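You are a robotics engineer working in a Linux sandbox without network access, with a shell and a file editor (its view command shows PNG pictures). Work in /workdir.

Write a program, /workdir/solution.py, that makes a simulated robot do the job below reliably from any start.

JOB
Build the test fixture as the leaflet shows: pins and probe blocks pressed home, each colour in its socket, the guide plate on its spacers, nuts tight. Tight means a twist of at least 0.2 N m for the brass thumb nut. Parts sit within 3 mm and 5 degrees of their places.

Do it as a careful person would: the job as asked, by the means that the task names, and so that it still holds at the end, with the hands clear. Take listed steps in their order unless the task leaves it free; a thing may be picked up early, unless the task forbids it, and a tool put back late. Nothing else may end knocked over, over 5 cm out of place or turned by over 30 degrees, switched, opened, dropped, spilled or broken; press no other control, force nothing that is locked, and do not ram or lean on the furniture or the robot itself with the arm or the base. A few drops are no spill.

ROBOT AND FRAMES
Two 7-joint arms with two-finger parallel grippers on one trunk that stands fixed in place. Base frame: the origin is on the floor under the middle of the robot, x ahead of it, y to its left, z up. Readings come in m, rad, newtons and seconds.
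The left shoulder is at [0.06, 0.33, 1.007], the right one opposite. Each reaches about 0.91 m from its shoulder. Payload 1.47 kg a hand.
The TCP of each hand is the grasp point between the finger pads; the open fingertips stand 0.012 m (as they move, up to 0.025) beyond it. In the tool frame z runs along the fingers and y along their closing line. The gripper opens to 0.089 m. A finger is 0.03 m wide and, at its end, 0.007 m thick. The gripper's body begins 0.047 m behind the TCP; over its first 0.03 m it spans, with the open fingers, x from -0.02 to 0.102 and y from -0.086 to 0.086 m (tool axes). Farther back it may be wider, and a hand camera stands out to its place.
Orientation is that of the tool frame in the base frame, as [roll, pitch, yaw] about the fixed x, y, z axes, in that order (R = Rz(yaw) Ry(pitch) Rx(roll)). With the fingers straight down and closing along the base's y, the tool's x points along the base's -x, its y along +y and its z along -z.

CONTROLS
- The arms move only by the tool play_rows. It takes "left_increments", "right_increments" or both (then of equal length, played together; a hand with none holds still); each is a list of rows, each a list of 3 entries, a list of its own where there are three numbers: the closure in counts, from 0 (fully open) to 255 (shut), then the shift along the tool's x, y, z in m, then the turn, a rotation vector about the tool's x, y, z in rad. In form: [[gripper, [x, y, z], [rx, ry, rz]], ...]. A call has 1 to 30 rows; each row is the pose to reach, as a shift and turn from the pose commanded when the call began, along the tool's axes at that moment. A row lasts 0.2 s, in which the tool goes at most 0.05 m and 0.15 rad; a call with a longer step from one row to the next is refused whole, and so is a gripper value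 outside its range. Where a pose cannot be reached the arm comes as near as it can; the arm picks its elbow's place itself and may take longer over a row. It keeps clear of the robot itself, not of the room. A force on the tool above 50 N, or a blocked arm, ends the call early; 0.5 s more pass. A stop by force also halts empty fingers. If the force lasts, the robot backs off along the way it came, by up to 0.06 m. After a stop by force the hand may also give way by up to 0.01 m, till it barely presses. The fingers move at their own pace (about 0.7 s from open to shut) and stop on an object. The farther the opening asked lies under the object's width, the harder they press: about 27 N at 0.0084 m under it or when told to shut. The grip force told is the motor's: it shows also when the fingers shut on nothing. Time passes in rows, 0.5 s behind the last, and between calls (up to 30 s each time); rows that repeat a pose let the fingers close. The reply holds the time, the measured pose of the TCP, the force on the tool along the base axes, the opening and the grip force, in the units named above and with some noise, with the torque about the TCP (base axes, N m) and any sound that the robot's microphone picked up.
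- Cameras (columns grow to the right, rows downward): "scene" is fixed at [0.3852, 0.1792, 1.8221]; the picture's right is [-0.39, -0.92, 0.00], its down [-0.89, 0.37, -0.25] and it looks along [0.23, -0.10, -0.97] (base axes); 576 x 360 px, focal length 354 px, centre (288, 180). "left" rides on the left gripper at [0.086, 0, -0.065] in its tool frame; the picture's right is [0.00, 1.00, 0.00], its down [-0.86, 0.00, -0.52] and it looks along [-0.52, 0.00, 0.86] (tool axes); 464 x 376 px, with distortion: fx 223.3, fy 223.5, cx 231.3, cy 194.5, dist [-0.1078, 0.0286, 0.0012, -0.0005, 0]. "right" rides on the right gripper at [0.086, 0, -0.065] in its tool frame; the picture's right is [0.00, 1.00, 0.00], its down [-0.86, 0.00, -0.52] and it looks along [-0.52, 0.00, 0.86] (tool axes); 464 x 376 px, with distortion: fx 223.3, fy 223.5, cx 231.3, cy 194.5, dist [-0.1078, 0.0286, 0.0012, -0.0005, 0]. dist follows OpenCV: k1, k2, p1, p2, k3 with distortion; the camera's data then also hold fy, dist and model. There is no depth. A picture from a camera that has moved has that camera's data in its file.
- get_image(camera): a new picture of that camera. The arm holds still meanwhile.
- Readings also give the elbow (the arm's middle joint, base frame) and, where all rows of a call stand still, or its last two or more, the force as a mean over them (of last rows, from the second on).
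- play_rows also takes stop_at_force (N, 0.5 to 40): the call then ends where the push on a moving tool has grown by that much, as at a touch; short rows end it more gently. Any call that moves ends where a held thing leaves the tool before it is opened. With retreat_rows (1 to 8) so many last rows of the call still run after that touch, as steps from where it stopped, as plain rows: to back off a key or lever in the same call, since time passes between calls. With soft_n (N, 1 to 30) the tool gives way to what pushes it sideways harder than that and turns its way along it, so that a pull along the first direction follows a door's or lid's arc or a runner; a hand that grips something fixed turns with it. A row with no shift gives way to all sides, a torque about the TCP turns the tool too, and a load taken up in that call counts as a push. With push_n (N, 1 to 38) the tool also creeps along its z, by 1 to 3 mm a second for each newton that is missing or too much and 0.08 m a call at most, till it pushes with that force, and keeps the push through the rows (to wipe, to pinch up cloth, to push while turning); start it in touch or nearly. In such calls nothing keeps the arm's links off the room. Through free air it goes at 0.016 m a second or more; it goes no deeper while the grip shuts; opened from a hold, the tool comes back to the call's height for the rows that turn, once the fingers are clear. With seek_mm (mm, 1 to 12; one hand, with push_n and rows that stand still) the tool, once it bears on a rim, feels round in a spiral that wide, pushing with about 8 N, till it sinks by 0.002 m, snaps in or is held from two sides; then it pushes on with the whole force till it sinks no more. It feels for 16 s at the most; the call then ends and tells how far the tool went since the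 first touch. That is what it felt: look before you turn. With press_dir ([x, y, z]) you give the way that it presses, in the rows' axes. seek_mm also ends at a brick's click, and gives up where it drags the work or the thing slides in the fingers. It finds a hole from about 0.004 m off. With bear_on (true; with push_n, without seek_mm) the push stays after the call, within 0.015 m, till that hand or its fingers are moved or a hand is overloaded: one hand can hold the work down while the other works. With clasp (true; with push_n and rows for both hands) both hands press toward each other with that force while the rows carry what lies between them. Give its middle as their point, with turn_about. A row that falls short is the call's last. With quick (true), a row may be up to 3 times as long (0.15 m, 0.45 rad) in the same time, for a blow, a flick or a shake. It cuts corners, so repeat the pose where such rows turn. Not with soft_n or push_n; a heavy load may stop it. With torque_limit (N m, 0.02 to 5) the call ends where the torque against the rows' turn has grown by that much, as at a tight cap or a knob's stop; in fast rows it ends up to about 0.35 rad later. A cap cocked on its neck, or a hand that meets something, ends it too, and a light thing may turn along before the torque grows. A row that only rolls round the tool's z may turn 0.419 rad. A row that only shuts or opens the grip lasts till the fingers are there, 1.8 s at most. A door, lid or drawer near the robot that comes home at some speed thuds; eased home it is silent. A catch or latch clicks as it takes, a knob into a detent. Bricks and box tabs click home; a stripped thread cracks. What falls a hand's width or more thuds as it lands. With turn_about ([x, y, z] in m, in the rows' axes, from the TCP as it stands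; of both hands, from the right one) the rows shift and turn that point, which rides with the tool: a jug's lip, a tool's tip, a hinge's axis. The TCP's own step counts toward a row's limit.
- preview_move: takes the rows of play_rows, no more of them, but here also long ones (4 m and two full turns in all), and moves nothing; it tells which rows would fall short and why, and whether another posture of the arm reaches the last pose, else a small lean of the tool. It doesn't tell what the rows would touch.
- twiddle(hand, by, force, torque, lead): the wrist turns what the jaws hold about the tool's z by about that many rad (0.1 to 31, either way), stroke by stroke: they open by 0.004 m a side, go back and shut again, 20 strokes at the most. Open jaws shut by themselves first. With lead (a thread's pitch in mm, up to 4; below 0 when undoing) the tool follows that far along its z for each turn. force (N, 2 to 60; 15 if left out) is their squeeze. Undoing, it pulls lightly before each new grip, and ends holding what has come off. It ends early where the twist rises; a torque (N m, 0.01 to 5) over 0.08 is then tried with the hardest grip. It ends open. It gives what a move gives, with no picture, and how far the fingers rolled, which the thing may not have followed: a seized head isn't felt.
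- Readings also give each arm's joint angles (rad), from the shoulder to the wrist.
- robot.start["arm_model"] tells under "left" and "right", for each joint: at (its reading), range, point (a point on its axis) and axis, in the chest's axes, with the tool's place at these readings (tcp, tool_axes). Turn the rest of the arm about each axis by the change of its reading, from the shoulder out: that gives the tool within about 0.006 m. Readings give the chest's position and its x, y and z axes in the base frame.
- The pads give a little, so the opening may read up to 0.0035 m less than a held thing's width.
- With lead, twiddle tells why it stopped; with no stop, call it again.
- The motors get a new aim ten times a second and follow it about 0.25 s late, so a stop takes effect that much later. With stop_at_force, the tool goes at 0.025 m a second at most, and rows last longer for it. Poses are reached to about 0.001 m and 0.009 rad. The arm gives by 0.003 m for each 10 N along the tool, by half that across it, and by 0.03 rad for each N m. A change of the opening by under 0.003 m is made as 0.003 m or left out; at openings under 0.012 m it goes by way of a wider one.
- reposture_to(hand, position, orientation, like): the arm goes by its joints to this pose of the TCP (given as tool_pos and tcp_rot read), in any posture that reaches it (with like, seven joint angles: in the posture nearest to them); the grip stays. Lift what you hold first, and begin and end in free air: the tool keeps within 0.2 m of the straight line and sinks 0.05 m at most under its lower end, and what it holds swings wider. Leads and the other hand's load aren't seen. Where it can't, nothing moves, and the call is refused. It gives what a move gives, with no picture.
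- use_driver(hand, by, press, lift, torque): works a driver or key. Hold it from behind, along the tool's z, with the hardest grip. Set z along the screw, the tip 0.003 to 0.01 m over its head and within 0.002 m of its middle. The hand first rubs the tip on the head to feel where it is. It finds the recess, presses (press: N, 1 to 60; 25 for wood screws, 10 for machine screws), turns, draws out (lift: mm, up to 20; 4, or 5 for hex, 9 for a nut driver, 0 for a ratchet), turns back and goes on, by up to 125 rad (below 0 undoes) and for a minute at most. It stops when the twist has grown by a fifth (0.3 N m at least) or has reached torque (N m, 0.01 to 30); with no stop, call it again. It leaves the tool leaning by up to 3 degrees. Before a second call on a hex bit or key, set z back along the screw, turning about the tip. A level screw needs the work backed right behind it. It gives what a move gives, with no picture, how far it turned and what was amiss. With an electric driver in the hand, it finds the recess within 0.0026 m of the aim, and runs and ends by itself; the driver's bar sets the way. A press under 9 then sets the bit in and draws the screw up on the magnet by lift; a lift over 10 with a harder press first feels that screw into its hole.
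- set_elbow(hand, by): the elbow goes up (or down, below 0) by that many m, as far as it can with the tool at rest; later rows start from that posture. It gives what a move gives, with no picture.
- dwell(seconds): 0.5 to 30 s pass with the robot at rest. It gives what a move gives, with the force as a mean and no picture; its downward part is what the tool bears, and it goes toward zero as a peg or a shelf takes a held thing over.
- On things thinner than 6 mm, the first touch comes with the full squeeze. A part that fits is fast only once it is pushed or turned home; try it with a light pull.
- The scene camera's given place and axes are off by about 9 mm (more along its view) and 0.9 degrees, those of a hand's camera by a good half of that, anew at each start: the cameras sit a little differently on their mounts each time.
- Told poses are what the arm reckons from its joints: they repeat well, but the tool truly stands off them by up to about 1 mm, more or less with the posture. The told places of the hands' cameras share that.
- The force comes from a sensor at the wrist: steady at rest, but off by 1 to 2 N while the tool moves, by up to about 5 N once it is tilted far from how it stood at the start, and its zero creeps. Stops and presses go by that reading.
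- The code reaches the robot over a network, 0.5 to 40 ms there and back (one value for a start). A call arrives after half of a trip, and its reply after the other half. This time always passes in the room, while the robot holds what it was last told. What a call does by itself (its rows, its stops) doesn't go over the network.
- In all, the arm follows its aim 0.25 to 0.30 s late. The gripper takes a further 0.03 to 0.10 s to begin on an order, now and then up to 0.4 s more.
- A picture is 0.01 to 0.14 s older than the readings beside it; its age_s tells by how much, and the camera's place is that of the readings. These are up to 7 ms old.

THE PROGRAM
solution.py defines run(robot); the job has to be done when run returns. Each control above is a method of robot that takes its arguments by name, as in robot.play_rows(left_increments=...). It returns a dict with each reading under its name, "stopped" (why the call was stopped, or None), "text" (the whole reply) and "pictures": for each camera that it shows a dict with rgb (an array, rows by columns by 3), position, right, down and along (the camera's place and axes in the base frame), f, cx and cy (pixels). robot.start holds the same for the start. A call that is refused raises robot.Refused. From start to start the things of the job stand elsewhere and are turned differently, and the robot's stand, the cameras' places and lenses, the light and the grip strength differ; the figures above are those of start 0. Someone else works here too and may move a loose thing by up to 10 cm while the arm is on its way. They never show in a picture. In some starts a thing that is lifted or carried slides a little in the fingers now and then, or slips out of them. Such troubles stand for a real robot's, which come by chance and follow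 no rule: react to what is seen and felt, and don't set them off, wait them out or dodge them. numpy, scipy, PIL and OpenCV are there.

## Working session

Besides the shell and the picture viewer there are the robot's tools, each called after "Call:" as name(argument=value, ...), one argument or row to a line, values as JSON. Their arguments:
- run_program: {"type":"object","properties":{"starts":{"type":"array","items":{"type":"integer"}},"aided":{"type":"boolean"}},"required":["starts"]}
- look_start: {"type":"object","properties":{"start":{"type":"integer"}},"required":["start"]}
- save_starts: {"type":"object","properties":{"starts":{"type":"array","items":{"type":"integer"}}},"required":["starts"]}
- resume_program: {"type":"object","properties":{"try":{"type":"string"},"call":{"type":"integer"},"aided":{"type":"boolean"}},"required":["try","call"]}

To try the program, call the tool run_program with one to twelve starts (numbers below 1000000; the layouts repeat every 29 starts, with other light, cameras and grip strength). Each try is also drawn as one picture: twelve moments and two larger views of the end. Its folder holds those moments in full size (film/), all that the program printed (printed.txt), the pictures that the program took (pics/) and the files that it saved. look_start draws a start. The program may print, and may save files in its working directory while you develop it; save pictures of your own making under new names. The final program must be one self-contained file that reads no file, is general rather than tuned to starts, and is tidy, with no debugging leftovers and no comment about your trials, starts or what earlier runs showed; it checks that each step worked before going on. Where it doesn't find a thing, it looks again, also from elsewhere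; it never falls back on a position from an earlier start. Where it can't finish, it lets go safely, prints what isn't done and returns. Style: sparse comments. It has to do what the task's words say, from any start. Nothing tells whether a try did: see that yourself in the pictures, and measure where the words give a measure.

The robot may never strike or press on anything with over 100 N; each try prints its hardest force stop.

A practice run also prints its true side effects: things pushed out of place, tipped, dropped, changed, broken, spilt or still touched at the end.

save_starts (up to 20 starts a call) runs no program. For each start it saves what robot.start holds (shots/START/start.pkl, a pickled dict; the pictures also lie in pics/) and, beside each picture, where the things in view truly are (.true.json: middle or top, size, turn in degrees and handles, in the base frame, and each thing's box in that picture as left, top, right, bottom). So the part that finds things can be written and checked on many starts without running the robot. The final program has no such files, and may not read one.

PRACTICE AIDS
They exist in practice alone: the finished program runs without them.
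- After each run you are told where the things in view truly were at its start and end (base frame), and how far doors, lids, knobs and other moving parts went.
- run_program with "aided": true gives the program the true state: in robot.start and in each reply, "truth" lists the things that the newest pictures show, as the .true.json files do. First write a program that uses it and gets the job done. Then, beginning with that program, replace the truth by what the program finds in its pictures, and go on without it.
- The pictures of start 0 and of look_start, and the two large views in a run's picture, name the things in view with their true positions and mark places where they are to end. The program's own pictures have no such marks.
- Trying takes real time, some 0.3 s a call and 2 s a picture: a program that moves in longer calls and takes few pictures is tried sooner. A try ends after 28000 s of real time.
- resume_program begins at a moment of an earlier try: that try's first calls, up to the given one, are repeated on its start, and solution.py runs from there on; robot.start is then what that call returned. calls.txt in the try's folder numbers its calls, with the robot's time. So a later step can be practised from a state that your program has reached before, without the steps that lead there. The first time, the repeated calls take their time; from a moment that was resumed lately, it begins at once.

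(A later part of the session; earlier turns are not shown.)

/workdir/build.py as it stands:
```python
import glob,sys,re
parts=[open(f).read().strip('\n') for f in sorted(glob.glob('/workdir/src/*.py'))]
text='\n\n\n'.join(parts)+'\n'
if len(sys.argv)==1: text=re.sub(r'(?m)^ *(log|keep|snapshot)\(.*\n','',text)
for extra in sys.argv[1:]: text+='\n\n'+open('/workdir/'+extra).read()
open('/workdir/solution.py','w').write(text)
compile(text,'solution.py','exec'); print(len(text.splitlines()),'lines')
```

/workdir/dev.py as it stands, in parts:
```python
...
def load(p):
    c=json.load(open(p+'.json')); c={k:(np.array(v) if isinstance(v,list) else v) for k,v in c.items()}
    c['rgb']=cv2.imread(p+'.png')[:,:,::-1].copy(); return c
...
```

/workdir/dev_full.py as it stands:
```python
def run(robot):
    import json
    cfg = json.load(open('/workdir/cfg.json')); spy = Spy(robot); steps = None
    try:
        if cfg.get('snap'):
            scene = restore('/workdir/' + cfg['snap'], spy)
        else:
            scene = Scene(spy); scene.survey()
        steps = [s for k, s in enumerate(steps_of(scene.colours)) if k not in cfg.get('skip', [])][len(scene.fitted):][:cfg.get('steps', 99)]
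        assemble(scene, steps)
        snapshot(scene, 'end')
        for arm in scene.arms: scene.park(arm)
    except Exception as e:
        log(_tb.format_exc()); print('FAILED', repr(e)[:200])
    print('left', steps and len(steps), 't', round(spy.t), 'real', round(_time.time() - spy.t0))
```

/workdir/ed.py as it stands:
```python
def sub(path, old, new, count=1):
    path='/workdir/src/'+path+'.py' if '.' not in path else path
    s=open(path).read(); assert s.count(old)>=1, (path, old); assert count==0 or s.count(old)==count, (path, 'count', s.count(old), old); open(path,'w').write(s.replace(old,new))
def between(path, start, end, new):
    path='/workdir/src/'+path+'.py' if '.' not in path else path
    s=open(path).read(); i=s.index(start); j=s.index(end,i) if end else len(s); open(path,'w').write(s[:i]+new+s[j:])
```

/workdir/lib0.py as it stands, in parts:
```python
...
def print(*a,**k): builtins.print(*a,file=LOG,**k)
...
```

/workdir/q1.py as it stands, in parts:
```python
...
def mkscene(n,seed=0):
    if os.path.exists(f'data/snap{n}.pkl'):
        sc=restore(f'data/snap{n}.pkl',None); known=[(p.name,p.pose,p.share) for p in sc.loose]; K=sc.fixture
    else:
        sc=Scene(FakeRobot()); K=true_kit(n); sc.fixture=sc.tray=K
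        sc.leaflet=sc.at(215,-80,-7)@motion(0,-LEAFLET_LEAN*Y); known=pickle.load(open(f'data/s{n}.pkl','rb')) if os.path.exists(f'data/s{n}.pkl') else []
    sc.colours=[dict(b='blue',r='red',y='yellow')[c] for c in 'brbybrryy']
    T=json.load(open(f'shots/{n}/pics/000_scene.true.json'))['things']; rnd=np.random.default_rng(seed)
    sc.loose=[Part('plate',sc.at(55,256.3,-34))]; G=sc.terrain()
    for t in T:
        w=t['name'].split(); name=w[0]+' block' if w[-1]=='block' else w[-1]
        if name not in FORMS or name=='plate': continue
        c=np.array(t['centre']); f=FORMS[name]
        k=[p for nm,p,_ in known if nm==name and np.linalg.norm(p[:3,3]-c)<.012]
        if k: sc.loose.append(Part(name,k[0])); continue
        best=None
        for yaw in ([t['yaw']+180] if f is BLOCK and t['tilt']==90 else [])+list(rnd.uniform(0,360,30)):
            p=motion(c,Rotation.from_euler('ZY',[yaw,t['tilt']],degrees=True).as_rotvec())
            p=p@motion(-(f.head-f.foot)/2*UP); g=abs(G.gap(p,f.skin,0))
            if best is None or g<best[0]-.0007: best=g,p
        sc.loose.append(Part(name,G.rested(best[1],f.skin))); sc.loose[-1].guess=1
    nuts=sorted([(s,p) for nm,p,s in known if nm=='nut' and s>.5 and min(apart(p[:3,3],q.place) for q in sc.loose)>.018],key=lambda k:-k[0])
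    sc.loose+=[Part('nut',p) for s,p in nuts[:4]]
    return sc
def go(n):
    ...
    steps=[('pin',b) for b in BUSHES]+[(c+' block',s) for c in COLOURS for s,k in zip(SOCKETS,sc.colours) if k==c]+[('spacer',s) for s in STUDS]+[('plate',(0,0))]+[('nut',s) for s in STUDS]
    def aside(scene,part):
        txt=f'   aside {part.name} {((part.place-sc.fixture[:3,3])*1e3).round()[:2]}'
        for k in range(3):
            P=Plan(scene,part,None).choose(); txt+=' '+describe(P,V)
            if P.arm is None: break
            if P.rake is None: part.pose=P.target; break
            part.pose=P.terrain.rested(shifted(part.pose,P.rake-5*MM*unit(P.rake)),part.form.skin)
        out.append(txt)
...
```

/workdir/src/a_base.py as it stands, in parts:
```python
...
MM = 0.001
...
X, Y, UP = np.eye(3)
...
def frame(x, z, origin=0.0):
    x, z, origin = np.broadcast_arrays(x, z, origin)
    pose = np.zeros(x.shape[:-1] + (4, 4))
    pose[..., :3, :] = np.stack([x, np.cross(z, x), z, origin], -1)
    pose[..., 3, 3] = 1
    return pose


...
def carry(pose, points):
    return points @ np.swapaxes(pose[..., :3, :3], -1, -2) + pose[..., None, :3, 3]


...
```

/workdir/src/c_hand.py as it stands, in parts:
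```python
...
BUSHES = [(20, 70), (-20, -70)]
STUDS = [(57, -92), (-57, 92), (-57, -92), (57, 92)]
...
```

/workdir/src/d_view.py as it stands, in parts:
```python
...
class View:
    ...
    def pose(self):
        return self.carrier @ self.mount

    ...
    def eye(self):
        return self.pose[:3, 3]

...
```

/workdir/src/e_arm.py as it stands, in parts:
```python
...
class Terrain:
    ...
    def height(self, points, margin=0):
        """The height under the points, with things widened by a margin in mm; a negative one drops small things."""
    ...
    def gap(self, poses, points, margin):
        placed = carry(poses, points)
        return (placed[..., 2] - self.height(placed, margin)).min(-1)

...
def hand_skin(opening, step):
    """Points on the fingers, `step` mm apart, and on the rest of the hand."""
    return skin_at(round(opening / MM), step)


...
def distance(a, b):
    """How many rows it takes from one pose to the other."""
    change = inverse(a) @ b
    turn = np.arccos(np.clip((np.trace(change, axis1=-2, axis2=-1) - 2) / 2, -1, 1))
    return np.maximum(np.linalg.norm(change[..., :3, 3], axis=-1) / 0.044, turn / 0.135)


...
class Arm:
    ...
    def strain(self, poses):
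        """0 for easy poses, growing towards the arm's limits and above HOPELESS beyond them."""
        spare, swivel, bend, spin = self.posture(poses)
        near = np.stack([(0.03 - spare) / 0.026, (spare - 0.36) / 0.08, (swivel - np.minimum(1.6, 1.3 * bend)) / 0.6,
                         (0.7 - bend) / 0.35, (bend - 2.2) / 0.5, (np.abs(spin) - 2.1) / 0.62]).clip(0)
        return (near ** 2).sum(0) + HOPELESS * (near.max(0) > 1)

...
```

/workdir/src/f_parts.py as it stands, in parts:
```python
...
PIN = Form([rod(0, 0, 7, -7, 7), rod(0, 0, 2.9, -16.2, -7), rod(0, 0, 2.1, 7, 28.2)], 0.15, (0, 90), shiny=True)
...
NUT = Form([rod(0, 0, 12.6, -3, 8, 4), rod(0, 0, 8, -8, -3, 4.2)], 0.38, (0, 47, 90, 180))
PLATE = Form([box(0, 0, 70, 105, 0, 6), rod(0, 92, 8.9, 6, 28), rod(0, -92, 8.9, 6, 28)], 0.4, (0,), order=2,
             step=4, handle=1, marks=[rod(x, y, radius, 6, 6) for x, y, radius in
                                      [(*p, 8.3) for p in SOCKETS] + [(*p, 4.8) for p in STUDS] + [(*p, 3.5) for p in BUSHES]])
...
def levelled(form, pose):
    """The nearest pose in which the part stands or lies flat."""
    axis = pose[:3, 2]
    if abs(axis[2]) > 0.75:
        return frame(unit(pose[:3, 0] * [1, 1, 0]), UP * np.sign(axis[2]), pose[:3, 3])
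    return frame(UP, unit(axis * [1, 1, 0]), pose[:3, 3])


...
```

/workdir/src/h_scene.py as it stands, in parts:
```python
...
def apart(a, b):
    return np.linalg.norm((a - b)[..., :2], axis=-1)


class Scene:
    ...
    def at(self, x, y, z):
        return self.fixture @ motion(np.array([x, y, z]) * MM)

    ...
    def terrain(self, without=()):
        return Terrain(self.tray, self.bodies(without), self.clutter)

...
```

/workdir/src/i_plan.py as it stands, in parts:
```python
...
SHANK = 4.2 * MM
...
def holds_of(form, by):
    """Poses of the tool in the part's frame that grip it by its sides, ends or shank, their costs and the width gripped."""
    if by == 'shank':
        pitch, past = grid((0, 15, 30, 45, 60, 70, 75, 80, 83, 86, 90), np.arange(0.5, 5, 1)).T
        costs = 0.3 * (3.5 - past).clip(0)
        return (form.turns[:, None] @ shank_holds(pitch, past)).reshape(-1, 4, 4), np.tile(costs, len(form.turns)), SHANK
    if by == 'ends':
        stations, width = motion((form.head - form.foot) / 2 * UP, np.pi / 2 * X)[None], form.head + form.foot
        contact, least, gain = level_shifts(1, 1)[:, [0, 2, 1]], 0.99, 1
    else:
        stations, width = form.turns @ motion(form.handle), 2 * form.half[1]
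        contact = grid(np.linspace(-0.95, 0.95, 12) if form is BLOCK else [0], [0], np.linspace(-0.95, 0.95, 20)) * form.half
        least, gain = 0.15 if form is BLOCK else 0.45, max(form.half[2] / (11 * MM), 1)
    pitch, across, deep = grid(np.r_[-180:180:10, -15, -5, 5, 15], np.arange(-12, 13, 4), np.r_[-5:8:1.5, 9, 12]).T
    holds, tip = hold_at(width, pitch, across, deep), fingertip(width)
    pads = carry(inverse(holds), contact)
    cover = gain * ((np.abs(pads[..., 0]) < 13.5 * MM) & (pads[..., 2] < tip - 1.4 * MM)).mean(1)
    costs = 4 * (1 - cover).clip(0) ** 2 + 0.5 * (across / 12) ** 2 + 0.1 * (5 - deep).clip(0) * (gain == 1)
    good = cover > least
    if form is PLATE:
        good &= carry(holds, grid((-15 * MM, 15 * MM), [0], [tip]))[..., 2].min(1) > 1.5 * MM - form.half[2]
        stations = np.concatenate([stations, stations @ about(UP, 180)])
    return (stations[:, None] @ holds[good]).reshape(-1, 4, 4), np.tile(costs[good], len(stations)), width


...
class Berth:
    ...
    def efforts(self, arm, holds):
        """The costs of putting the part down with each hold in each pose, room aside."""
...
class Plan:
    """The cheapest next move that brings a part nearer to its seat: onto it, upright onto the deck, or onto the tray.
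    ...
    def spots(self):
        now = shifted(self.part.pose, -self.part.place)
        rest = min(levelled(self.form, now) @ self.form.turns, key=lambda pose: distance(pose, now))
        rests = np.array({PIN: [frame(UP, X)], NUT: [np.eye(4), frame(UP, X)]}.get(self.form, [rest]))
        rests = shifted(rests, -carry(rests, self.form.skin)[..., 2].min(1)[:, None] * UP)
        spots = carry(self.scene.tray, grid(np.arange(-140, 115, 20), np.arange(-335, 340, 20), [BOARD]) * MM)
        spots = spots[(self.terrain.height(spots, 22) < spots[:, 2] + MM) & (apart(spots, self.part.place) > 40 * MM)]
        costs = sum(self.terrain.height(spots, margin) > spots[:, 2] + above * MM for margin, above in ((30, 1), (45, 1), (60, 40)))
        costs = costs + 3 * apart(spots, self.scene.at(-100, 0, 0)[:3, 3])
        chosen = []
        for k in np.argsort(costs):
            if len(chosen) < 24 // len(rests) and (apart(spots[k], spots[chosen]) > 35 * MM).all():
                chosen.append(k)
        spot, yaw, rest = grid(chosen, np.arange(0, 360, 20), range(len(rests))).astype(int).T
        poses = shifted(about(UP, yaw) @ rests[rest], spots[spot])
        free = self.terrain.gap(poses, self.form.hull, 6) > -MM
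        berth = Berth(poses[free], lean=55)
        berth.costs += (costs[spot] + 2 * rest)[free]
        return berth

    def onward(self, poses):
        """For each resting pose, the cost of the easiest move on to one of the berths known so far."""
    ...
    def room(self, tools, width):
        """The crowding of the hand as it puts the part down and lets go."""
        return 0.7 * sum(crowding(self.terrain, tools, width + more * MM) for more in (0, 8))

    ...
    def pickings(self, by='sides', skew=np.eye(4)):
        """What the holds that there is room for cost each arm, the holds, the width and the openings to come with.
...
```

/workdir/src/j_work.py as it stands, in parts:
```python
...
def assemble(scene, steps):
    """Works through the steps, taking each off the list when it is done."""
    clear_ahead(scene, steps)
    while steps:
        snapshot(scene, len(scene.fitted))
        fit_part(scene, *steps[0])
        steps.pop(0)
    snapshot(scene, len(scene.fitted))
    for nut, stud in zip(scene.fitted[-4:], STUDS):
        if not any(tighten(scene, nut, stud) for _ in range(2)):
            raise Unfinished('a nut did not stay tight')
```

```bash
cd /workdir && cat dv.py
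```

```text
import json,glob,os,pickle,time
for _f in sorted(glob.glob('/workdir/src/[a-z]_*.py')): exec(compile(open(_f).read(),_f,'exec'))
CAM=frame(np.array([0,1.,0]),unit(np.array([-.5164,0,.8564])),np.array([.086,0,-.065]))
def loadpic(p):
    c=json.load(open(p+'.json')); c['rgb']=cv2.imread(p+'.png')[:,:,::-1].copy(); return c
def draw(view,linesets,s=3,crop=None):
    im=cv2.resize(np.clip(view.rgb,0,255).astype(np.uint8)[:,:,::-1],None,fx=s,fy=s,interpolation=cv2.INTER_CUBIC)
    for k,lines in enumerate(linesets):
        if not len(lines): continue
        e=(view.project(lines.mean(1))+.5+.5j)*s-.5-.5j
        for a in e: cv2.circle(im,(int(a.real*16),int(a.imag*16)),12,[(255,0,255),(0,0,255),(0,255,0),(255,255,0)][k%4],-1,cv2.LINE_AA,4)
    if crop is not None:
        x0,y0,x1,y1=[int(c*s) for c in crop]; P=int(400*s); im=cv2.copyMakeBorder(im,P,P,P,P,0)[y0+P:y1+P,x0+P:x1+P]
    return im
def tile(ims,cols,dst):
    H=max(i.shape[0] for i in ims); W=max(i.shape[1] for i in ims)
    ims=[cv2.copyMakeBorder(i,0,H-i.shape[0],0,W-i.shape[1],0) for i in ims]
    while len(ims)%cols: ims.append(ims[0]*0)
    cv2.imwrite(dst,np.vstack([np.hstack(ims[i:i+cols]) for i in range(0,len(ims),cols)]))
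np.set_printoptions(precision=2,suppress=True,linewidth=200)
def unpack(d):
    pic=dict(rgb=d['rgb'],f=d['focal'][0],fy=d['focal'][1],cx=d['centre'].real+.5,cy=d['centre'].imag+.5,dist=d['dist'])
    v=View(pic,d['carrier'],d['mount'],d['fingers'] and Shape(d['fingers'],50)); v.truth=d.get('truth'); v.arm=d.get('arm'); return v
def load_survey(p):
    d=pickle.load(open(p,'rb')); return unpack(d['wide']),[unpack(v) for v in d['views']],d['kit'],d['start']
def truth_of(wide,views):
    out=[]
    for t in [t for v in [wide]+views for t in (v.truth or [])]:
        if not any(o['name']==t['name'] and np.linalg.norm(np.subtract(o['centre'],t['centre']))<.004 for o in out): out.append(t)
    return out
def dataset(n):
    d=pickle.load(open(f'/workdir/data/{n}.pkl','rb')); return unpack(d['wide']),[unpack(v) for v in d['views']],d['kit'],d['truth'],d['start']
def runviews(run,arm,k=None):
    out=[]
    for p in sorted(glob.glob(f'/workdir/{run}/pics/*_{arm}.json'))[1:][:k]:
        c=loadpic(p[:-5]); out.append(View(c,camera_pose(c)@inverse(CAM),CAM,Shape(finger_prisms(STROKE)+HOUSING[:1],50)))
    return out
def true_kit(n):
    t=[t for t in json.load(open(f'/workdir/shots/{n%29}/pics/000_scene.true.json'))['things'] if 'plate' in t['name']][0]
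    return motion(np.r_[np.array(t['centre'][:2])-[.055,.2563],.804])
def log(*a): pass
def keep(*a): pass
def snapshot(*a): pass
class FakeRobot:
    def __init__(s):
        s.start=pickle.load(open('/workdir/shots/0/start.pkl','rb')); s.Refused=RuntimeError
import pickle as _pickle, zlib as _zlib
_t=open('/workdir/dev_tail.py').read(); exec(_t[_t.index('def restore'):])
def kept(path):
    f = open(path, 'rb')
    while True:
        try: yield pickle.load(f)
        except EOFError: return
import re as _re
def runview(run,call,sc):
    ns=[int(m) for m in _re.findall(r'#(\d+) pic',open(f'/workdir/runs/{run}/log.txt').read())]
    fs=sorted((f for f in glob.glob(f'/workdir/runs/{run}/pics/*.png') if not f.split('/')[-1].startswith('000')),key=lambda f:int(f.split('/')[-1].split('_')[0]))
    f=fs[len(fs)-len(ns)+ns.index(call)]; name=f.split('_')[-1][:-4]; c=loadpic(f[:-4]); arm=[a for a in sc.arms if a.name==name][0]
    c0=loadpic(f'/workdir/runs/{run}/pics/000_{name}'); 
    p0=motion(0,Rotation.from_euler('xyz',[np.pi,0,np.pi]).as_rotvec())
    st=pickle.load(open(f"/workdir/shots/{int(run.split('start')[1])%29}/start.pkl",'rb')); a0=Arm(type('R',(),dict(start=st))(),name)
    op=float(_re.findall(r'#%d t=.* op=(\S+)'%(call-1),open(f'/workdir/runs/{run}/log.txt').read())[0])
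    return View(c,shifted(camera_pose(c)@inverse(a0.mount),arm.bias),arm.mount,Shape(finger_prisms(op)+HOUSING[:1],50))
```

```bash
cd /workdir && sed -i 's/^    sc.colours=\[dict/    sc.mishaps=[]; sc.colours=[dict/' q1.py && sed -i "s/^    def aside(scene,part):/    steps=steps[:int(os.environ.get('K',99))]\n    def aside(scene,part):/" q1.py && (K=2 ./lim.sh python3 q1.py v 0 1 2 3 4 5 6 7 8 9 10 11 12 13 14 > /tmp/a.txt 2>&1 & K=2 ./lim.sh python3 q1.py v 15 16 17 18 19 20 21 22 23 24 25 26 27 28 > /tmp/b.txt 2>&1; wait); cat /tmp/a.txt /tmp/b.txt | cut -c1-220; cat lim.sh
```

```text
0 [0.69 0.03] moves 5 cpu 2 mem 188
   pin [-2, -176]->(20, 70): rRAKE32.7[a-90 x-26 d-5t][-19.   0.] rR5.0[a-90 x-0 d4] lG2.3[a86 x-25 d2]
   pin [-76, -212]->(-20, -70): rR6.6[a-90 x-0 d2t] rG1.5[a90 x-24 d3]
1 [ 0.64 -0.12] moves 4 cpu 0 mem 188
   pin [107, -128]->(20, 70): rR6.8[a-120 x8 d2] lG2.5[a86 x-25 d2]
   pin [101, -356]->(-20, -70): rR5.5[a90 x-0 d4] rG1.6[a90 x-24 d3]
2 [0.69 0.03] moves 3 cpu 0 mem 188
   pin [-161, -65]->(20, 70): lG2.0[a86 x-25 d3]
   pin [116, -256]->(-20, -70): rR11.9END[a90 x-12 d4] rG1.6[a90 x-24 d3]
3 [ 0.59 -0.07] moves 2 cpu 0 mem 188
   pin [-206, -146]->(20, 70): lG2.0[a86 x-25 d2]
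   pin [-46, -369]->(-20, -70): rG2.3[a90 x-24 d3]
4 [ 0.54 -0.07] moves 2 cpu 0 mem 188
   pin [14, -158]->(20, 70): lG4.6[a86 x-25 d2t]
   pin [-56, -228]->(-20, -70): rG2.8[a90 x-24 d3]
5 [ 0.54 -0.17] moves 3 cpu 1 mem 188
   pin [-103, -139]->(20, 70): rRAKE15.5[a91 x-20 d-5t][-19.   0.] rG1.8[a90 x-24 d3]
   pin [-53, -176]->(-20, -70): rG2.6[a90 x-24 d3]
6 [ 0.64 -0.07] moves 4 cpu 1 mem 188
   pin [96, 1]->(20, 70): rR9.7skew15[a100 x-8 d2] lG2.5[a86 x-25 d2]
   pin [-6, -252]->(-20, -70): rR10.4END[a90 x0 d4] rG1.4[a90 x-24 d3]
7 [ 0.69 -0.07] moves 5 cpu 5 mem 188
   pin [131, -7]->(20, 70): rRAKE31.8[a-88 x-13 d-7t][ 11. -42.] rRAKE34.0[a95 x-9 d-9t][  5. -18.] rRAKE34.5[a-88 x-25 d1t][-10. -16.] STUCK
   pin [123, -326]->(-20, -70): rR5.7[a-80 x-4 d3] rG1.5[a90 x-24 d3]
8 [ 0.54 -0.12] moves 3 cpu 0 mem 188
   pin [-62, -211]->(20, 70): rR5.4[a-100 x4 d2] lG3.0[a86 x-25 d2]
   pin [-73, -367]->(-20, -70): rG2.2[a75 x-25 d0]
9 [ 0.59 -0.02] moves 12 cpu 13 mem 189
   pin [68, -311]->(20, 70): rRAKE33.7[a86 x5 d-5t][ -0. -43.] rRAKE30.4[a-86 x-6 d-5t][43.  0.] rRAKE30.0[a86 x25 d-5t][37. 21.] rRAKE30.0[a86 x13 d-5t][30. 30.] rRAKE30.1[a86 x23 d-5t][  5. -18.] rRAKE30.5[a86 x24 d-5t
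   pin [20, -376]->(-20, -70): rRAKE30.3[a-113 x18 d-7t][43.  0.] rRAKE30.6[a-113 x-2 d-7t][43.  0.] rRAKE31.3[a113 x26 d-7t][43.  0.] rRAKE31.0[a-113 x17 d-7t][37. 21.] rRAKE30.4[a-113 x9 d-7t][ 0. 43.] rRAKE30.4[a113 x
10 [ 0.59 -0.02] moves 2 cpu 0 mem 189
   pin [-136, -89]->(20, 70): lG2.1[a90 x-24 d4]
   pin [-79, -144]->(-20, -70): rG3.9[a90 x-24 d2]
11 [ 0.69 -0.12] moves 3 cpu 0 mem 189
   pin [-13, -153]->(20, 70): rR5.3[a-100 x8 d2] lG2.3[a86 x-25 d2]
   pin [-126, -338]->(-20, -70): rG3.5[a90 x-24 d1]
12 [ 0.64 -0.07] moves 4 cpu 1 mem 189
   pin [-9, -213]->(20, 70): rRAKE21.3[a90 x6 d-5t][-42. -11.] rR4.8[a90 x-24 d3] lG2.5[a86 x-25 d2]
   pin [-136, -235]->(-20, -70): rG2.7[a86 x-25 d2]
13 [ 0.54 -0.07] moves 2 cpu 0 mem 189
   pin [-199, -160]->(20, 70): lG5.6[a90 x-24 d1]
   pin [96, -380]->(-20, -70): rG8.1skew15[a90 x-24 d2]
14 [ 0.59 -0.12] moves 8 cpu 4 mem 189
   pin [158, -257]->(20, 70): rRAKE30.0[a-82 x6 d-6t][11. 42.] rRAKE31.0[a-82 x1 d-6t][-8. 29.] rRAKE30.2[a-82 x-27 d-6t][ -0. -19.] rRAKE30.1[a-82 x-2 d-6t][ 13. -13.] rRAKE30.6[a79 x30 d-2t][-13.  13.] rRAKE30.1[a-82 x
   pin [-192, -247]->(-20, -70): lR13.0END[a90 x12 d4] rG2.3[a90 x-24 d3]
15 [0.69 0.03] moves 3 cpu 0 mem 150
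   pin [-199, -28]->(20, 70): lG1.6[a86 x-25 d2]
   pin [-132, -292]->(-20, -70): rR5.7[a90 x8 d4] rG1.6[a90 x-24 d3]
16 [ 0.64 -0.07] moves 3 cpu 0 mem 152
   pin [-81, -244]->(20, 70): rR5.1[a90 x-24 d3] lG2.5[a86 x-25 d2]
   pin [-162, -351]->(-20, -70): rG2.5[a90 x-24 d3]
17 [0.54 0.03] moves 7 cpu 14 mem 188
   ?pin [-200, -35]->(20, 70): lG3.9[a90 x-24 d2]
   ?pin [153, -286]->(-20, -70): rRAKE30.7[a-112 x5 d-7t][ 30. -30.] rRAKE30.0[a-112 x13 d-7t][ 22. -37.] rRAKE30.0[a112 x-12 d-7t][ 21. -21.] rRAKE30.1[a112 x31 d-7t][ 5. 18.] rRAKE30.7[a112 x-14 d-7t][  5. -18.] rRAKE3
18 [ 0.64 -0.02] moves 3 cpu 1 mem 188
   ?pin [-174, -5]->(20, 70): lG1.8[a86 x-25 d2]
   ?pin [-198, -295]->(-20, -70): lRAKE15.6[a-78 x-11 d-6t][-13. -13.] rG2.5[a90 x-24 d3]
19 [ 0.54 -0.02] moves 4 cpu 1 mem 188
   pin [-26, -136]->(20, 70): rR7.0[a83 x-24 d-1t] lG3.0[a86 x-25 d2]
   pin [33, -227]->(-20, -70): rR10.8END[a90 x0 d4] rG1.9[a90 x-24 d3]
20 [ 0.69 -0.02] moves 7 cpu 4 mem 188
   pin [138, -242]->(20, 70): rRAKE31.7[a-89 x-29 d3t][-11. -42.] rRAKE33.4[a-89 x-29 d3t][ -5. -18.] rRAKE33.8[a102 x-16 d-5t][ -0. -19.] rRAKE34.0[a102 x-16 d-5t][ -0. -19.] rRAKE33.3[a-122 x17 d-4t][-30. -30.] rRAKE32
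   pin [1, -293]->(-20, -70): rG3.4[a80 x-24 d-1]
21 [0.64 0.03] moves 2 cpu 0 mem 188
   ?pin [-200, -152]->(20, 70): lG2.7[a86 x-25 d2t]
   ?pin [-69, -238]->(-20, -70): rG2.9[a90 x-24 d3t]
22 [ 0.59 -0.12] moves 7 cpu 5 mem 193
   ?pin [-168, -197]->(20, 70): rRAKE31.4[a86 x25 d-2t][ 30. -30.] rRAKE32.0[a-90 x-13 d-5t][ 37. -22.] rRAKE32.5[a90 x28 d-5t][29. -8.] rRAKE44.8[a-104 x28 d2t][-5. 18.] rRAKE31.5[a90 x-6 d-5t][22. 37.] rRAKE33.1[a-90 x
   ?pin [-59, -260]->(-20, -70): rG1.8[a90 x-24 d3]
23 [ 0.64 -0.02] moves 7 cpu 3 mem 193
   ?pin [122, -5]->(20, 70): lRAKE31.3[a105 x-21 d-1t][-11. -42.] rRAKE33.2[a94 x-21 d-3t][ -0. -19.] rRAKE33.4[a83 x16 d-4t][ 37. -22.] rRAKE32.7[a-86 x-25 d-2t][ 11. -42.] rRAKE32.7[a-83 x-25 d1t][ 11. -42.] rRAKE32.2[
   ?pin [143, -344]->(-20, -70): rG4.9[a86 x-25 d-0t]
24 [ 0.64 -0.12] moves 7 cpu 3 mem 193
   ?pin [104, -80]->(20, 70): rRAKE30.2[a-90 x-0 d-5t][ -0. -43.] rRAKE30.0[a-90 x18 d-5t][ 11. -42.] rRAKE32.0[a-90 x25 d-5t][ 21. -21.] rRAKE32.2[a-80 x-26 d-2t][  8. -29.] rRAKE33.2[a-75 x-16 d-4t][ 0. 19.] rRAKE32.3[
   ?pin [-79, -192]->(-20, -70): rG1.4[a90 x-24 d3]
25 [ 0.69 -0.12] moves 4 cpu 1 mem 193
   pin [-50, -253]->(20, 70): rRAKE33.2[a77 x-5 d-6t][-11.  42.] rG3.3[a70 x-24 d-2t]
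   pin [-143, -312]->(-20, -70): rR6.0[a90 x-12 d4] rG1.4[a90 x-24 d3]
26 [ 0.64 -0.02] moves 12 cpu 6 mem 193
   ?pin [52, -226]->(20, 70): rRAKE33.1[a90 x29 d-5t][ 13. -13.] rRAKE33.6[a90 x26 d-5t][-11. -42.] rRAKE33.2[a90 x20 d-5t][ 13. -13.] rRAKE34.3[a-90 x-13 d-5t][ 10. -16.] rRAKE34.5[a90 x6 d-5t][ -8. -29.] rRAKE34.0[a-90
   ?pin [-201, -169]->(-20, -70): rRAKE33.1[a102 x30 d-6t][-11. -42.] rRAKE32.5[a91 x30 d-2t][  8. -29.] rRAKE33.0[a91 x24 d-4t][ -0. -43.] rRAKE33.3[a87 x34 d-1t][ -0. -30.] rRAKE33.6[a101 x26 d-3t][ 0. 19.] rRAKE33.4[a
27 [ 0.69 -0.12] moves 7 cpu 3 mem 193
   ?pin [-58, -168]->(20, 70): rRAKE31.5[a90 x-20 d-5t][37. 21.] rRAKE30.9[a90 x0 d-5t][43.  0.] rRAKE31.6[a-90 x28 d-5t][29. -8.] rRAKE32.6[a-90 x6 d-5t][30.  0.] rRAKE33.2[a90 x-13 d-5t][19.  0.] rRAKE33.7[a-90 x20 d-5
   ?pin [-20, -348]->(-20, -70): rG2.8[a90 x-24 d3t]
28 [ 0.64 -0.17] moves 7 cpu 3 mem 193
   ?pin [36, -221]->(20, 70): rRAKE32.3[a-90 x27 d-5t][29.  8.] rRAKE33.6[a-90 x28 d-5t][43.  0.] rRAKE32.6[a-90 x27 d-5t][42. 11.] rRAKE31.2[a-85 x-28 d-1t][ 0. 43.] rRAKE31.0[a-75 x-25 d-2t][-13.  13.] rRAKE31.4[a-90 x
   ?pin [127, -343]->(-20, -70): rG2.9[a90 x-24 d2]
#!/bin/bash
ulimit -v 1800000; export OMP_NUM_THREADS=1 OPENBLAS_NUM_THREADS=1; exec timeout ${T:-500} "$@"
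```

```bash
cd /workdir && cat > q3.py <<'EOF'
from q1 import *
n=int(sys.argv[1]); sc=mkscene(n); seat=BUSHES[int(sys.argv[2])]
part=min([p for p in sc.loose if p.name=='pin'],key=lambda p:apart(p.place,sc.at(*seat,0)[:3,3]))
print(part.place-sc.fixture[:3,3],part.pose[:3,2])
P=Plan(sc,part,seat)
for by in ('shank','sides','ends'):
    t,h,w,o=P.pickings(by); print(by,len(h),{a.name:np.min(v,initial=999).round(1) for a,v in t.items()})
b=P.spots(); print('spots',len(b.poses)); ow=P.onward(b.poses); print(np.sort(ow)[:10])
for arm in sc.arms:
    hs=holds_of(PIN,'shank')[0]
    e=P.berths[0].efforts(arm,hs); print(arm.name,'home',e.min())
    tools=(P.berths[0].poses@hs[:,None])[e<12]; print(len(tools), len(tools) and P.room(tools,SHANK).min())
print(P.terrain.gap(part.pose,PIN.skin,0))
EOF
for a in "9 0" "14 0" "20 0" "27 0" "28 0"; do ./lim.sh python3 q3.py $a; done
```

```text
[ 0.07 -0.31 -0.04] [0.99 0.14 0.08]
shank 0 {'left': np.float64(999.0), 'right': np.float64(999.0)}
sides 49 {'left': np.float64(119.3), 'right': np.float64(0.6)}
ends 0 {'left': np.float64(999.0), 'right': np.float64(999.0)}
spots 348
[4.47 4.47 4.47 4.47 4.47 4.47 4.47 4.47 4.47 4.47]
left home 0.0
14184 0.0
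right home 0.0
12048 0.0
-0.00047930434498255625
[ 0.16 -0.26 -0.05] [-0.94 -0.3   0.15]
shank 4 {'left': np.float64(230.2), 'right': np.float64(103.4)}
sides 85 {'left': np.float64(179.9), 'right': np.float64(0.2)}
ends 6 {'left': np.float64(234.8), 'right': np.float64(102.0)}
spots 338
[4.46 4.46 4.46 4.46 4.46 4.46 4.46 4.46 4.46 4.46]
left home 0.0
12024 0.0
right home 0.0
14184 0.0
0.00030241562536492683
[ 0.14 -0.24 -0.04] [ 0.64 -0.77 -0.04]
shank 84 {'left': np.float64(235.4), 'right': np.float64(102.5)}
sides 218 {'left': np.float64(125.9), 'right': np.float64(1.5)}
ends 42 {'left': np.float64(212.3), 'right': np.float64(0.4)}
spots 353
[4.07 4.07 4.07 4.07 4.07 4.07 4.07 4.07 4.07 4.07]
left home 0.02658317580340254
8400 0.0
right home 0.10633270321361034
5760 0.0
0.000695243764291531
[-0.06 -0.17 -0.04] [-0.98 -0.18  0.  ]
shank 22 {'left': np.float64(109.9), 'right': np.float64(2.2)}
sides 50 {'left': np.float64(113.8), 'right': np.float64(0.4)}
ends 9 {'left': np.float64(129.2), 'right': np.float64(0.6)}
spots 364
[4.05 4.05 4.05 4.05 4.05 4.05 4.05 4.05 4.05 4.05]
left home 0.10633270321361034
5760 0.0
right home 0.02658317580340254
8448 0.0
0.0
[ 0.04 -0.22 -0.04] [-0.98 -0.18  0.  ]
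shank 24 {'left': np.float64(230.3), 'right': np.float64(101.7)}
sides 0 {'left': np.float64(999.0), 'right': np.float64(999.0)}
ends 30 {'left': np.float64(155.0), 'right': np.float64(0.1)}
spots 338
[4.22 4.22 4.22 4.22 4.22 4.22 4.22 4.22 4.22 4.22]
left home 0.02658317580340254
6552 0.0
right home 0.0
12840 0.0
0.0
```

```bash
cd /workdir && cat > e2.py <<'EOF'
from ed import *
sub('i_plan',"""        rest = min(levelled(self.form, now) @ self.form.turns, key=lambda pose: distance(pose, now))
        rests = np.array({PIN: [frame(UP, X)], NUT: [np.eye(4), frame(UP, X)]}.get(self.form, [rest]))
""","""        rests = [min(levelled(self.form, now) @ self.form.turns, key=lambda pose: distance(pose, now))]
        if self.form in (PIN, NUT) and abs(rests[0][2, 2]) > 0.5:
            rests = list(frame(UP, X) @ self.form.turns[::6])
        rests = np.array(rests + [np.eye(4)] * (self.form is NUT))
""")
sub('i_plan',"(costs[spot] + 2 * rest)[free]","(costs[spot] + 2 * (rest < len(rests) - 1) * (self.form is NUT))[free]")
EOF
python3 e2.py; (K=2 ./lim.sh python3 q1.py v 0 1 2 3 4 5 6 7 8 9 10 11 12 13 14 > /tmp/a.txt 2>&1 & K=2 ./lim.sh python3 q1.py v 15 16 17 18 19 20 21 22 23 24 25 26 27 28 > /tmp/b.txt 2>&1; wait); cat /tmp/a.txt /tmp/b.txt | cut -c1-200 | awk '/^[0-9]/{printf "\n%s:", $1; next}{sub(/^ */,""); printf " | %s",$0}' | sed 's/->([^)]*)//g'
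```

```text
0: | pin [-2, -176]: rRAKE32.7[a-90 x-26 d-5t][-19.   0.] rR5.0[a-90 x-0 d4] lG2.3[a86 x-25 d2] | pin [-76, -212]: rR6.6[a-90 x-0 d2t] rG1.5[a90 x-24 d3]
1: | pin [107, -128]: rR6.8[a-120 x8 d2] lG2.5[a86 x-25 d2] | pin [101, -356]: rR5.5[a90 x-0 d4] rG1.6[a90 x-24 d3]
2: | pin [-161, -65]: lG2.0[a86 x-25 d3] | pin [116, -256]: rR11.9END[a90 x-12 d4] rG1.6[a90 x-24 d3]
3: | pin [-206, -146]: lG2.0[a86 x-25 d2] | pin [-46, -369]: rG2.3[a90 x-24 d3]
4: | pin [14, -158]: lG4.6[a86 x-25 d2t] | pin [-56, -228]: rG2.8[a90 x-24 d3]
5: | pin [-103, -139]: rR4.7[a80 x4 d3] rG1.8[a86 x-25 d2] | pin [-53, -176]: rG2.6[a90 x-24 d3]
6: | pin [96, 1]: rR9.7skew15[a100 x-8 d2] lG2.5[a86 x-25 d2] | pin [-6, -252]: rR10.3END[a90 x0 d4] rG1.4[a90 x-24 d3]
7: | pin [131, -7]: rRAKE31.8[a-88 x-13 d-7t][ 11. -42.] rRAKE34.0[a95 x-9 d-9t][  5. -18.] rRAKE34.5[a-88 x-25 d1t][-10. -16.] STUCK | pin [123, -326]: rR5.7[a-80 x-4 d3] rG1.4[a90 x-24 d3]
8: | pin [-62, -211]: rR5.3[a-100 x4 d2] lG3.0[a86 x-25 d2] | pin [-73, -367]: rG2.2[a75 x-25 d0]
9: | pin [68, -311]: rR6.0[a70 x8 d3] lG2.7[a86 x-25 d2] | pin [20, -376]: rR5.7[a-90 x-0 d4] rG1.7[a90 x-24 d3]
10: | pin [-136, -89]: lG2.1[a90 x-24 d4] | pin [-79, -144]: rG3.9[a90 x-24 d2]
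11: | pin [-13, -153]: rR5.1[a-100 x8 d2] lG2.3[a86 x-25 d2] | pin [-126, -338]: rG3.5[a90 x-24 d1]
12: | pin [-9, -213]: rRAKE21.3[a90 x6 d-5t][-42. -11.] rR4.8[a90 x-24 d3] lG2.5[a86 x-25 d2] | pin [-136, -235]: rG2.7[a86 x-25 d2]
13: | pin [-199, -160]: lG5.6[a90 x-24 d1] | pin [96, -380]: rG8.1skew15[a90 x-24 d2]
14: | pin [158, -257]: rR5.5[a-80 x-4 d3] lG2.7[a86 x-25 d2] | pin [-192, -247]: lR12.3END[a90 x12 d4] rG2.3[a90 x-24 d3]
15: | pin [-199, -28]: lG1.6[a86 x-25 d2] | pin [-132, -292]: rR5.7[a90 x8 d4] rG1.6[a90 x-24 d3]
16: | pin [-81, -244]: rR5.1[a90 x-24 d3] lG2.5[a86 x-25 d2] | pin [-162, -351]: rG2.5[a90 x-24 d3]
17: | ?pin [-200, -35]: lG3.9[a90 x-24 d2] | ?pin [153, -286]: rR7.3[a110 x-8 d2] rG2.1[a90 x-24 d3]
18: | ?pin [-174, -5]: lG1.8[a86 x-25 d2] | ?pin [-198, -295]: lR8.1[a90 x-24 d0t] rG2.1[a90 x-24 d3]
19: | pin [-26, -136]: rR7.0[a83 x-24 d-1t] lG3.0[a86 x-25 d2] | pin [33, -227]: rR10.8END[a90 x0 d4] rG1.9[a90 x-24 d3]
20: | pin [138, -242]: rR7.4[a-120 x8 d2] lG2.3[a86 x-25 d2] | pin [1, -293]: rG4.1[a80 x-24 d-1]
21: | ?pin [-200, -152]: lG2.7[a86 x-25 d2t] | ?pin [-69, -238]: rG2.9[a90 x-24 d3t]
22: | ?pin [-168, -197]: rR5.2[a90 x-24 d3] lG2.7[a86 x-25 d2] | ?pin [-59, -260]: rG2.5[a90 x-24 d3]
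23: | ?pin [122, -5]: rR7.4[a90 x-24 d2t] lG2.5[a86 x-25 d2] | ?pin [143, -344]: rG5.6[a86 x-25 d-0t]
24: | ?pin [104, -80]: rR5.2[a-90 x-0 d2] lG2.5[a86 x-25 d2] | ?pin [-79, -192]: rG2.1[a90 x-24 d3]
25: | pin [-50, -253]: rR4.8[a80 x8 d3] lG2.3[a86 x-25 d2] | pin [-143, -312]: rR6.7[a-90 x12 d4] rG1.4[a90 x-24 d3]
26: | ?pin [52, -226]: rR6.0[a-70 x-12 d4] lG2.5[a86 x-25 d2] | ?pin [-201, -169]: lR5.6[a90 x8 d4t] rG2.1[a90 x-24 d3]
27: | ?pin [-58, -168]: rR5.6[a-90 x8 d4] lG2.3[a86 x-25 d2] | ?pin [-20, -348]: rG3.5[a90 x-24 d3t]
28: | ?pin [36, -221]: rR9.6END[a90 x-0 d4] lG2.5[a86 x-25 d2] | ?pin [127, -343]: rG3.6[a90 x-24 d2]
```

```bash
cd /workdir && ./lim.sh python3 q3.py 7 0; ./lim.sh python3 q3.py 0 0;  ./lim.sh python3 q3.py 12 0; python3 - <<'EOF'
import json
T=json.load(open('/workdir/shots/7/pics/000_scene.true.json'))['things']
for t in T: print(t['name'],t['centre'],t.get('tilt'),t.get('yaw'))
EOF
```

```text
[ 0.13 -0.01 -0.04] [-0.08 -1.    0.  ]
shank 25 {'left': np.float64(149.6), 'right': np.float64(112.4)}
sides 149 {'left': np.float64(124.5), 'right': np.float64(109.9)}
ends 41 {'left': np.float64(127.7), 'right': np.float64(108.1)}
spots 352
[4.06 4.06 4.06 4.06 4.06 4.06 4.06 4.06 4.06 4.06]
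left home 0.02658317580340254
7056 0.0
right home 0.02658317580340254
7032 0.0
0.0009375497385633036
[-0.   -0.18 -0.04] [-0.93  0.38 -0.  ]
shank 0 {'left': np.float64(999.0), 'right': np.float64(999.0)}
sides 0 {'left': np.float64(999.0), 'right': np.float64(999.0)}
ends 0 {'left': np.float64(999.0), 'right': np.float64(999.0)}
spots 365
[4.07 4.07 4.07 4.07 4.07 4.07 4.07 4.07 4.07 4.07]
left home 0.00039992644003167857
11160 0.0
right home 0.10633270322055753
4368 0.0
0.00036455397970924786
[-0.01 -0.21 -0.04] [-0.67 -0.74  0.  ]
shank 0 {'left': np.float64(999.0), 'right': np.float64(999.0)}
sides 0 {'left': np.float64(999.0), 'right': np.float64(999.0)}
ends 0 {'left': np.float64(999.0), 'right': np.float64(999.0)}
spots 354
[4.24 4.24 4.24 4.24 4.24 4.24 4.24 4.24 4.24 4.24]
left home 0.0
11400 0.0
right home 0.0
11400 0.0
0.00017232798154742657
green guide plate [0.75, 0.186, 0.784] 0 -90.0
white spacer [0.601, 0.243, 0.774] 0 27.0
white spacer [0.593, 0.2, 0.774] 0 8.0
white spacer [0.584, -0.083, 0.774] 0 -166.0
white spacer [0.526, 0.081, 0.774] 0 -61.0
blue probe block [0.815, -0.337, 0.767] 90 51.0
red probe block [0.731, -0.458, 0.759] 90 48.0
blue probe block [0.621, -0.266, 0.767] 90 -165.0
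yellow probe block [0.494, -0.026, 0.759] 90 174.0
blue probe block [0.636, -0.412, 0.767] 90 -64.0
red probe block [0.819, -0.295, 0.767] 90 58.0
red probe block [0.776, -0.41, 0.767] 90 -18.0
yellow probe block [0.57, -0.365, 0.767] 90 82.0
yellow probe block [0.612, -0.211, 0.767] 90 -118.0
tooling pin [0.825, -0.084, 0.765] 90 -173.0
tooling pin [0.81, -0.395, 0.765] 90 101.0
```

Call:
look_start(
  start=7,
)

```text
t: 0.0
left_tool_pos: [0.4414, 0.139, 1.0381]
left_tcp_rot: [3.141, -0.002, -3.14]
left_contact_force: [0.0, 0.0, 0.0]
left_wrist_torque: [0.0, 0.0, 0.0]
left_opening: 0.0888
left_finger_force: 0.0
left_joint angles: [1.299, -0.25, -0.747, 2.023, -0.175, 1.309, -2.527]
left_elbow: [0.085, 0.3733, 1.3001]
right_tool_pos: [0.339, -0.6172, 1.0913]
right_tcp_rot: [-3.142, 0.0, -3.141]
right_contact_force: [0.0, 0.0, 0.0]
right_wrist_torque: [0.0, 0.0, 0.0]
right_opening: 0.0888
right_finger_force: 0.1
right_joint angles: [-0.754, -0.262, -0.038, 1.957, -0.01, 1.447, 2.351]
right_elbow: [0.04, -0.3142, 1.3038]
chest position: [-0.0, -0.0001, 1.0069]
chest axes: [[1.0, 0.0, 0.0], [0.0, 1.0, 0.0], [0.0, 0.0, 1.0]]
pictures: runs/033_start7/pics/000_scene.png, runs/033_start7/pics/000_right.png, runs/033_start7/pics/000_left.png
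```

```bash
cd /workdir && cat > q4.py <<'EOF'
from q1 import *
n=int(sys.argv[1]); sc=mkscene(n); seat=BUSHES[int(sys.argv[2])]
part=min([p for p in sc.loose if p.name=='pin'],key=lambda p:apart(p.place,sc.at(*seat,0)[:3,3]))
P=Plan(sc,part,seat); arm=sc.arms[1]
for by in ('ends','sides'):
  holds,costs,width=holds_of(PIN,by); tools=part.pose@holds
  ok=(tools[:,2,2]<-.55)&(np.abs(tools[:,2,1])<.6); tools=tools[ok]
  st=arm.strain(tools); tools=tools[st<100]; print(by,len(tools))
  fingers,body=hand_skin(width+6*MM,4)
  gf=P.terrain.gap(tools,fingers,2)/MM; gb=P.terrain.gap(tools,body,6)/MM
  for k in np.argsort(-np.minimum(gf,gb-4))[:8]:
    pl=carry(tools[k],body); j=(pl[:,2]-P.terrain.height(pl,6)).argmin()
    print(tools[k,:3,2],tools[k,:3,0],gf[k].round(1),gb[k].round(1),arm.strain(tools[k:k+1]),body[j]*1e3,(pl[j]-sc.fixture[:3,3])*1e3)
print([(p.name,((p.place-sc.fixture[:3,3])*1e3).round()) for p in sc.loose if apart(p.place,part.place)<.12])
EOF
./lim.sh python3 q4.py 7 0
```

```text
ends 62
[ 0.34 -0.03 -0.94] [-0.94  0.07 -0.34] -3.0 -6.2 [1.51] [110.  15. -66.] [-8.11 12.91  1.8 ]
[ 0.34 -0.03 -0.94] [-0.94  0.07 -0.34] -4.3 -7.6 [1.27] [110.  15. -66.] [-11.85  13.19   0.43]
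[ 0.34 -0.03 -0.94] [-0.94  0.07 -0.34] -4.4 -7.6 [1.55] [110.  15. -66.] [-7.59 12.87  0.39]
[ 0.34 -0.03 -0.94] [-0.94  0.07 -0.34] -5.7 -9.0 [1.3] [110.  15. -66.] [-11.34  13.15  -0.98]
[ 0.34 -0.03 -0.94] [-0.94  0.07 -0.34] -5.8 -9.0 [1.59] [110.  15. -66.] [-7.08 12.83 -1.02]
[ 0.34 -0.03 -0.94] [-0.94  0.07 -0.34] -7.1 -10.4 [1.34] [110.  15. -66.] [-10.83  13.11  -2.39]
[ 0.34 -0.03 -0.94] [-0.94  0.07 -0.34] -7.7 -10.9 [1.64] [110.  15. -66.] [-6.4  12.78 -2.9 ]
[ 0.34 -0.03 -0.94] [-0.94  0.07 -0.34] -9.0 -12.3 [1.38] [110.  15. -66.] [-10.15  13.06  -4.27]
sides 720
[ 0.27  0.32 -0.91] [ 0.02 -0.94 -0.33] -1.0 -4.1 [0.95] [ 14.    45.   -30.01] [ 73.56 -26.    -4.06]
[ 0.27  0.32 -0.91] [-0.02  0.94  0.33] -1.0 -4.1 [0.95] [-14.   -45.   -30.01] [ 73.56 -26.    -4.06]
[ 0.27  0.32 -0.91] [-0.02  0.94  0.33] -2.3 -5.4 [0.89] [-14.   -45.   -30.01] [ 73.62 -29.77  -5.38]
[ 0.27  0.32 -0.91] [ 0.02 -0.94 -0.33] -2.3 -5.4 [0.89] [ 14.    45.   -30.01] [ 73.62 -29.77  -5.38]
[ 0.27  0.32 -0.91] [-0.02  0.94  0.33] -2.3 -5.4 [0.99] [-14.   -45.   -30.01] [ 73.96 -25.51  -5.42]
[ 0.27  0.32 -0.91] [ 0.02 -0.94 -0.33] -2.3 -5.4 [0.99] [ 14.    45.   -30.01] [ 73.96 -25.51  -5.42]
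[ 0.27  0.32 -0.91] [-0.02  0.94  0.33] -3.6 -6.7 [0.83] [-14.   -45.   -30.01] [ 73.69 -33.55  -6.7 ]
[ 0.27  0.32 -0.91] [ 0.02 -0.94 -0.33] -3.6 -6.7 [0.83] [ 14.    45.   -30.01] [ 73.69 -33.55  -6.7 ]
[('pin', array([131.,  -7., -38.]))]
```

View /workdir/runs/033_start7/pics/000_scene.png

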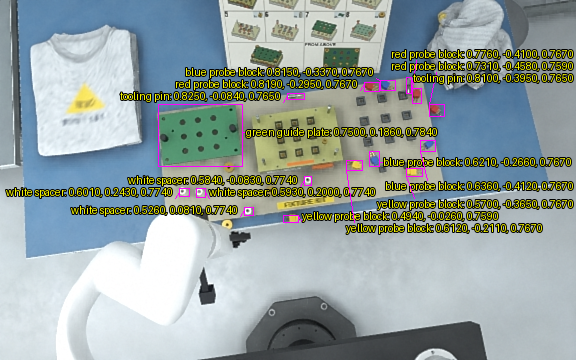

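```bash
cd /workdir && cat > e3.py <<'EOF'
from ed import *
sub('i_plan',"""> 1.5 * MM - form.half[2]
        stations = np""","""> 1.5 * MM - form.half[2]
    if form is PLATE or by == 'ends':
        stations = np""")
EOF
python3 e3.py; K=2 ./lim.sh python3 q1.py v 7 0 12 2 6 14 19 28
```

```text
7 [ 0.69 -0.07] moves 4 cpu 2 mem 155
   pin [131, -7]->(20, 70): rR10.2END[a90 x-12 d4] lG2.3[a86 x-25 d2]
   pin [123, -326]->(-20, -70): rR6.4[a-80 x-4 d3] rG1.4[a90 x-24 d3]
0 [0.69 0.03] moves 5 cpu 2 mem 189
   pin [-2, -176]->(20, 70): rRAKE32.7[a-90 x-26 d-5t][-19.   0.] rR5.0[a-90 x-0 d4] lG2.3[a86 x-25 d2]
   pin [-76, -212]->(-20, -70): rR6.6[a-90 x-0 d2t] rG1.5[a90 x-24 d3]
12 [ 0.64 -0.07] moves 4 cpu 2 mem 189
   pin [-9, -213]->(20, 70): rRAKE21.3[a90 x6 d-5t][-42. -11.] rR4.8[a90 x-24 d3] lG2.5[a86 x-25 d2]
   pin [-136, -235]->(-20, -70): rG2.7[a86 x-25 d2]
2 [0.69 0.03] moves 3 cpu 1 mem 189
   pin [-161, -65]->(20, 70): lG2.0[a86 x-25 d3]
   pin [116, -256]->(-20, -70): rR11.9END[a90 x12 d4] rG1.6[a90 x-24 d3]
6 [ 0.64 -0.07] moves 4 cpu 1 mem 189
   pin [96, 1]->(20, 70): rR9.7skew15[a100 x-8 d2] lG2.5[a86 x-25 d2]
   pin [-6, -252]->(-20, -70): rR10.3END[a90 x0 d4] rG1.4[a90 x-24 d3]
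14 [ 0.59 -0.12] moves 4 cpu 1 mem 189
   pin [158, -257]->(20, 70): rR5.5[a-80 x-4 d3] lG2.7[a86 x-25 d2]
   pin [-192, -247]->(-20, -70): rR11.2END[a90 x12 d4] rG1.6[a90 x-24 d3]
19 [ 0.54 -0.02] moves 4 cpu 1 mem 189
   pin [-26, -136]->(20, 70): rR7.0[a83 x-24 d-1t] lG3.0[a86 x-25 d2]
   pin [33, -227]->(-20, -70): rR10.8END[a90 x-0 d4] rG1.9[a90 x-24 d3]
28 [ 0.64 -0.17] moves 3 cpu 1 mem 189
   ?pin [36, -221]->(20, 70): rR9.6END[a90 x-0 d4] lG2.5[a86 x-25 d2]
   ?pin [127, -343]->(-20, -70): rG3.6[a90 x-24 d2]
```

```bash
cd /workdir && cat > e4.py <<'EOF'
from ed import *
sub('j_work',"zip(scene.fitted[-4:], STUDS)","zip([part for part in scene.fitted if part.form is NUT], STUDS)")
EOF
python3 e4.py; echo '{"steps":2}' > cfg.json; python3 build.py dev_tail.py dev_full.py
```

```text
1900 lines
```

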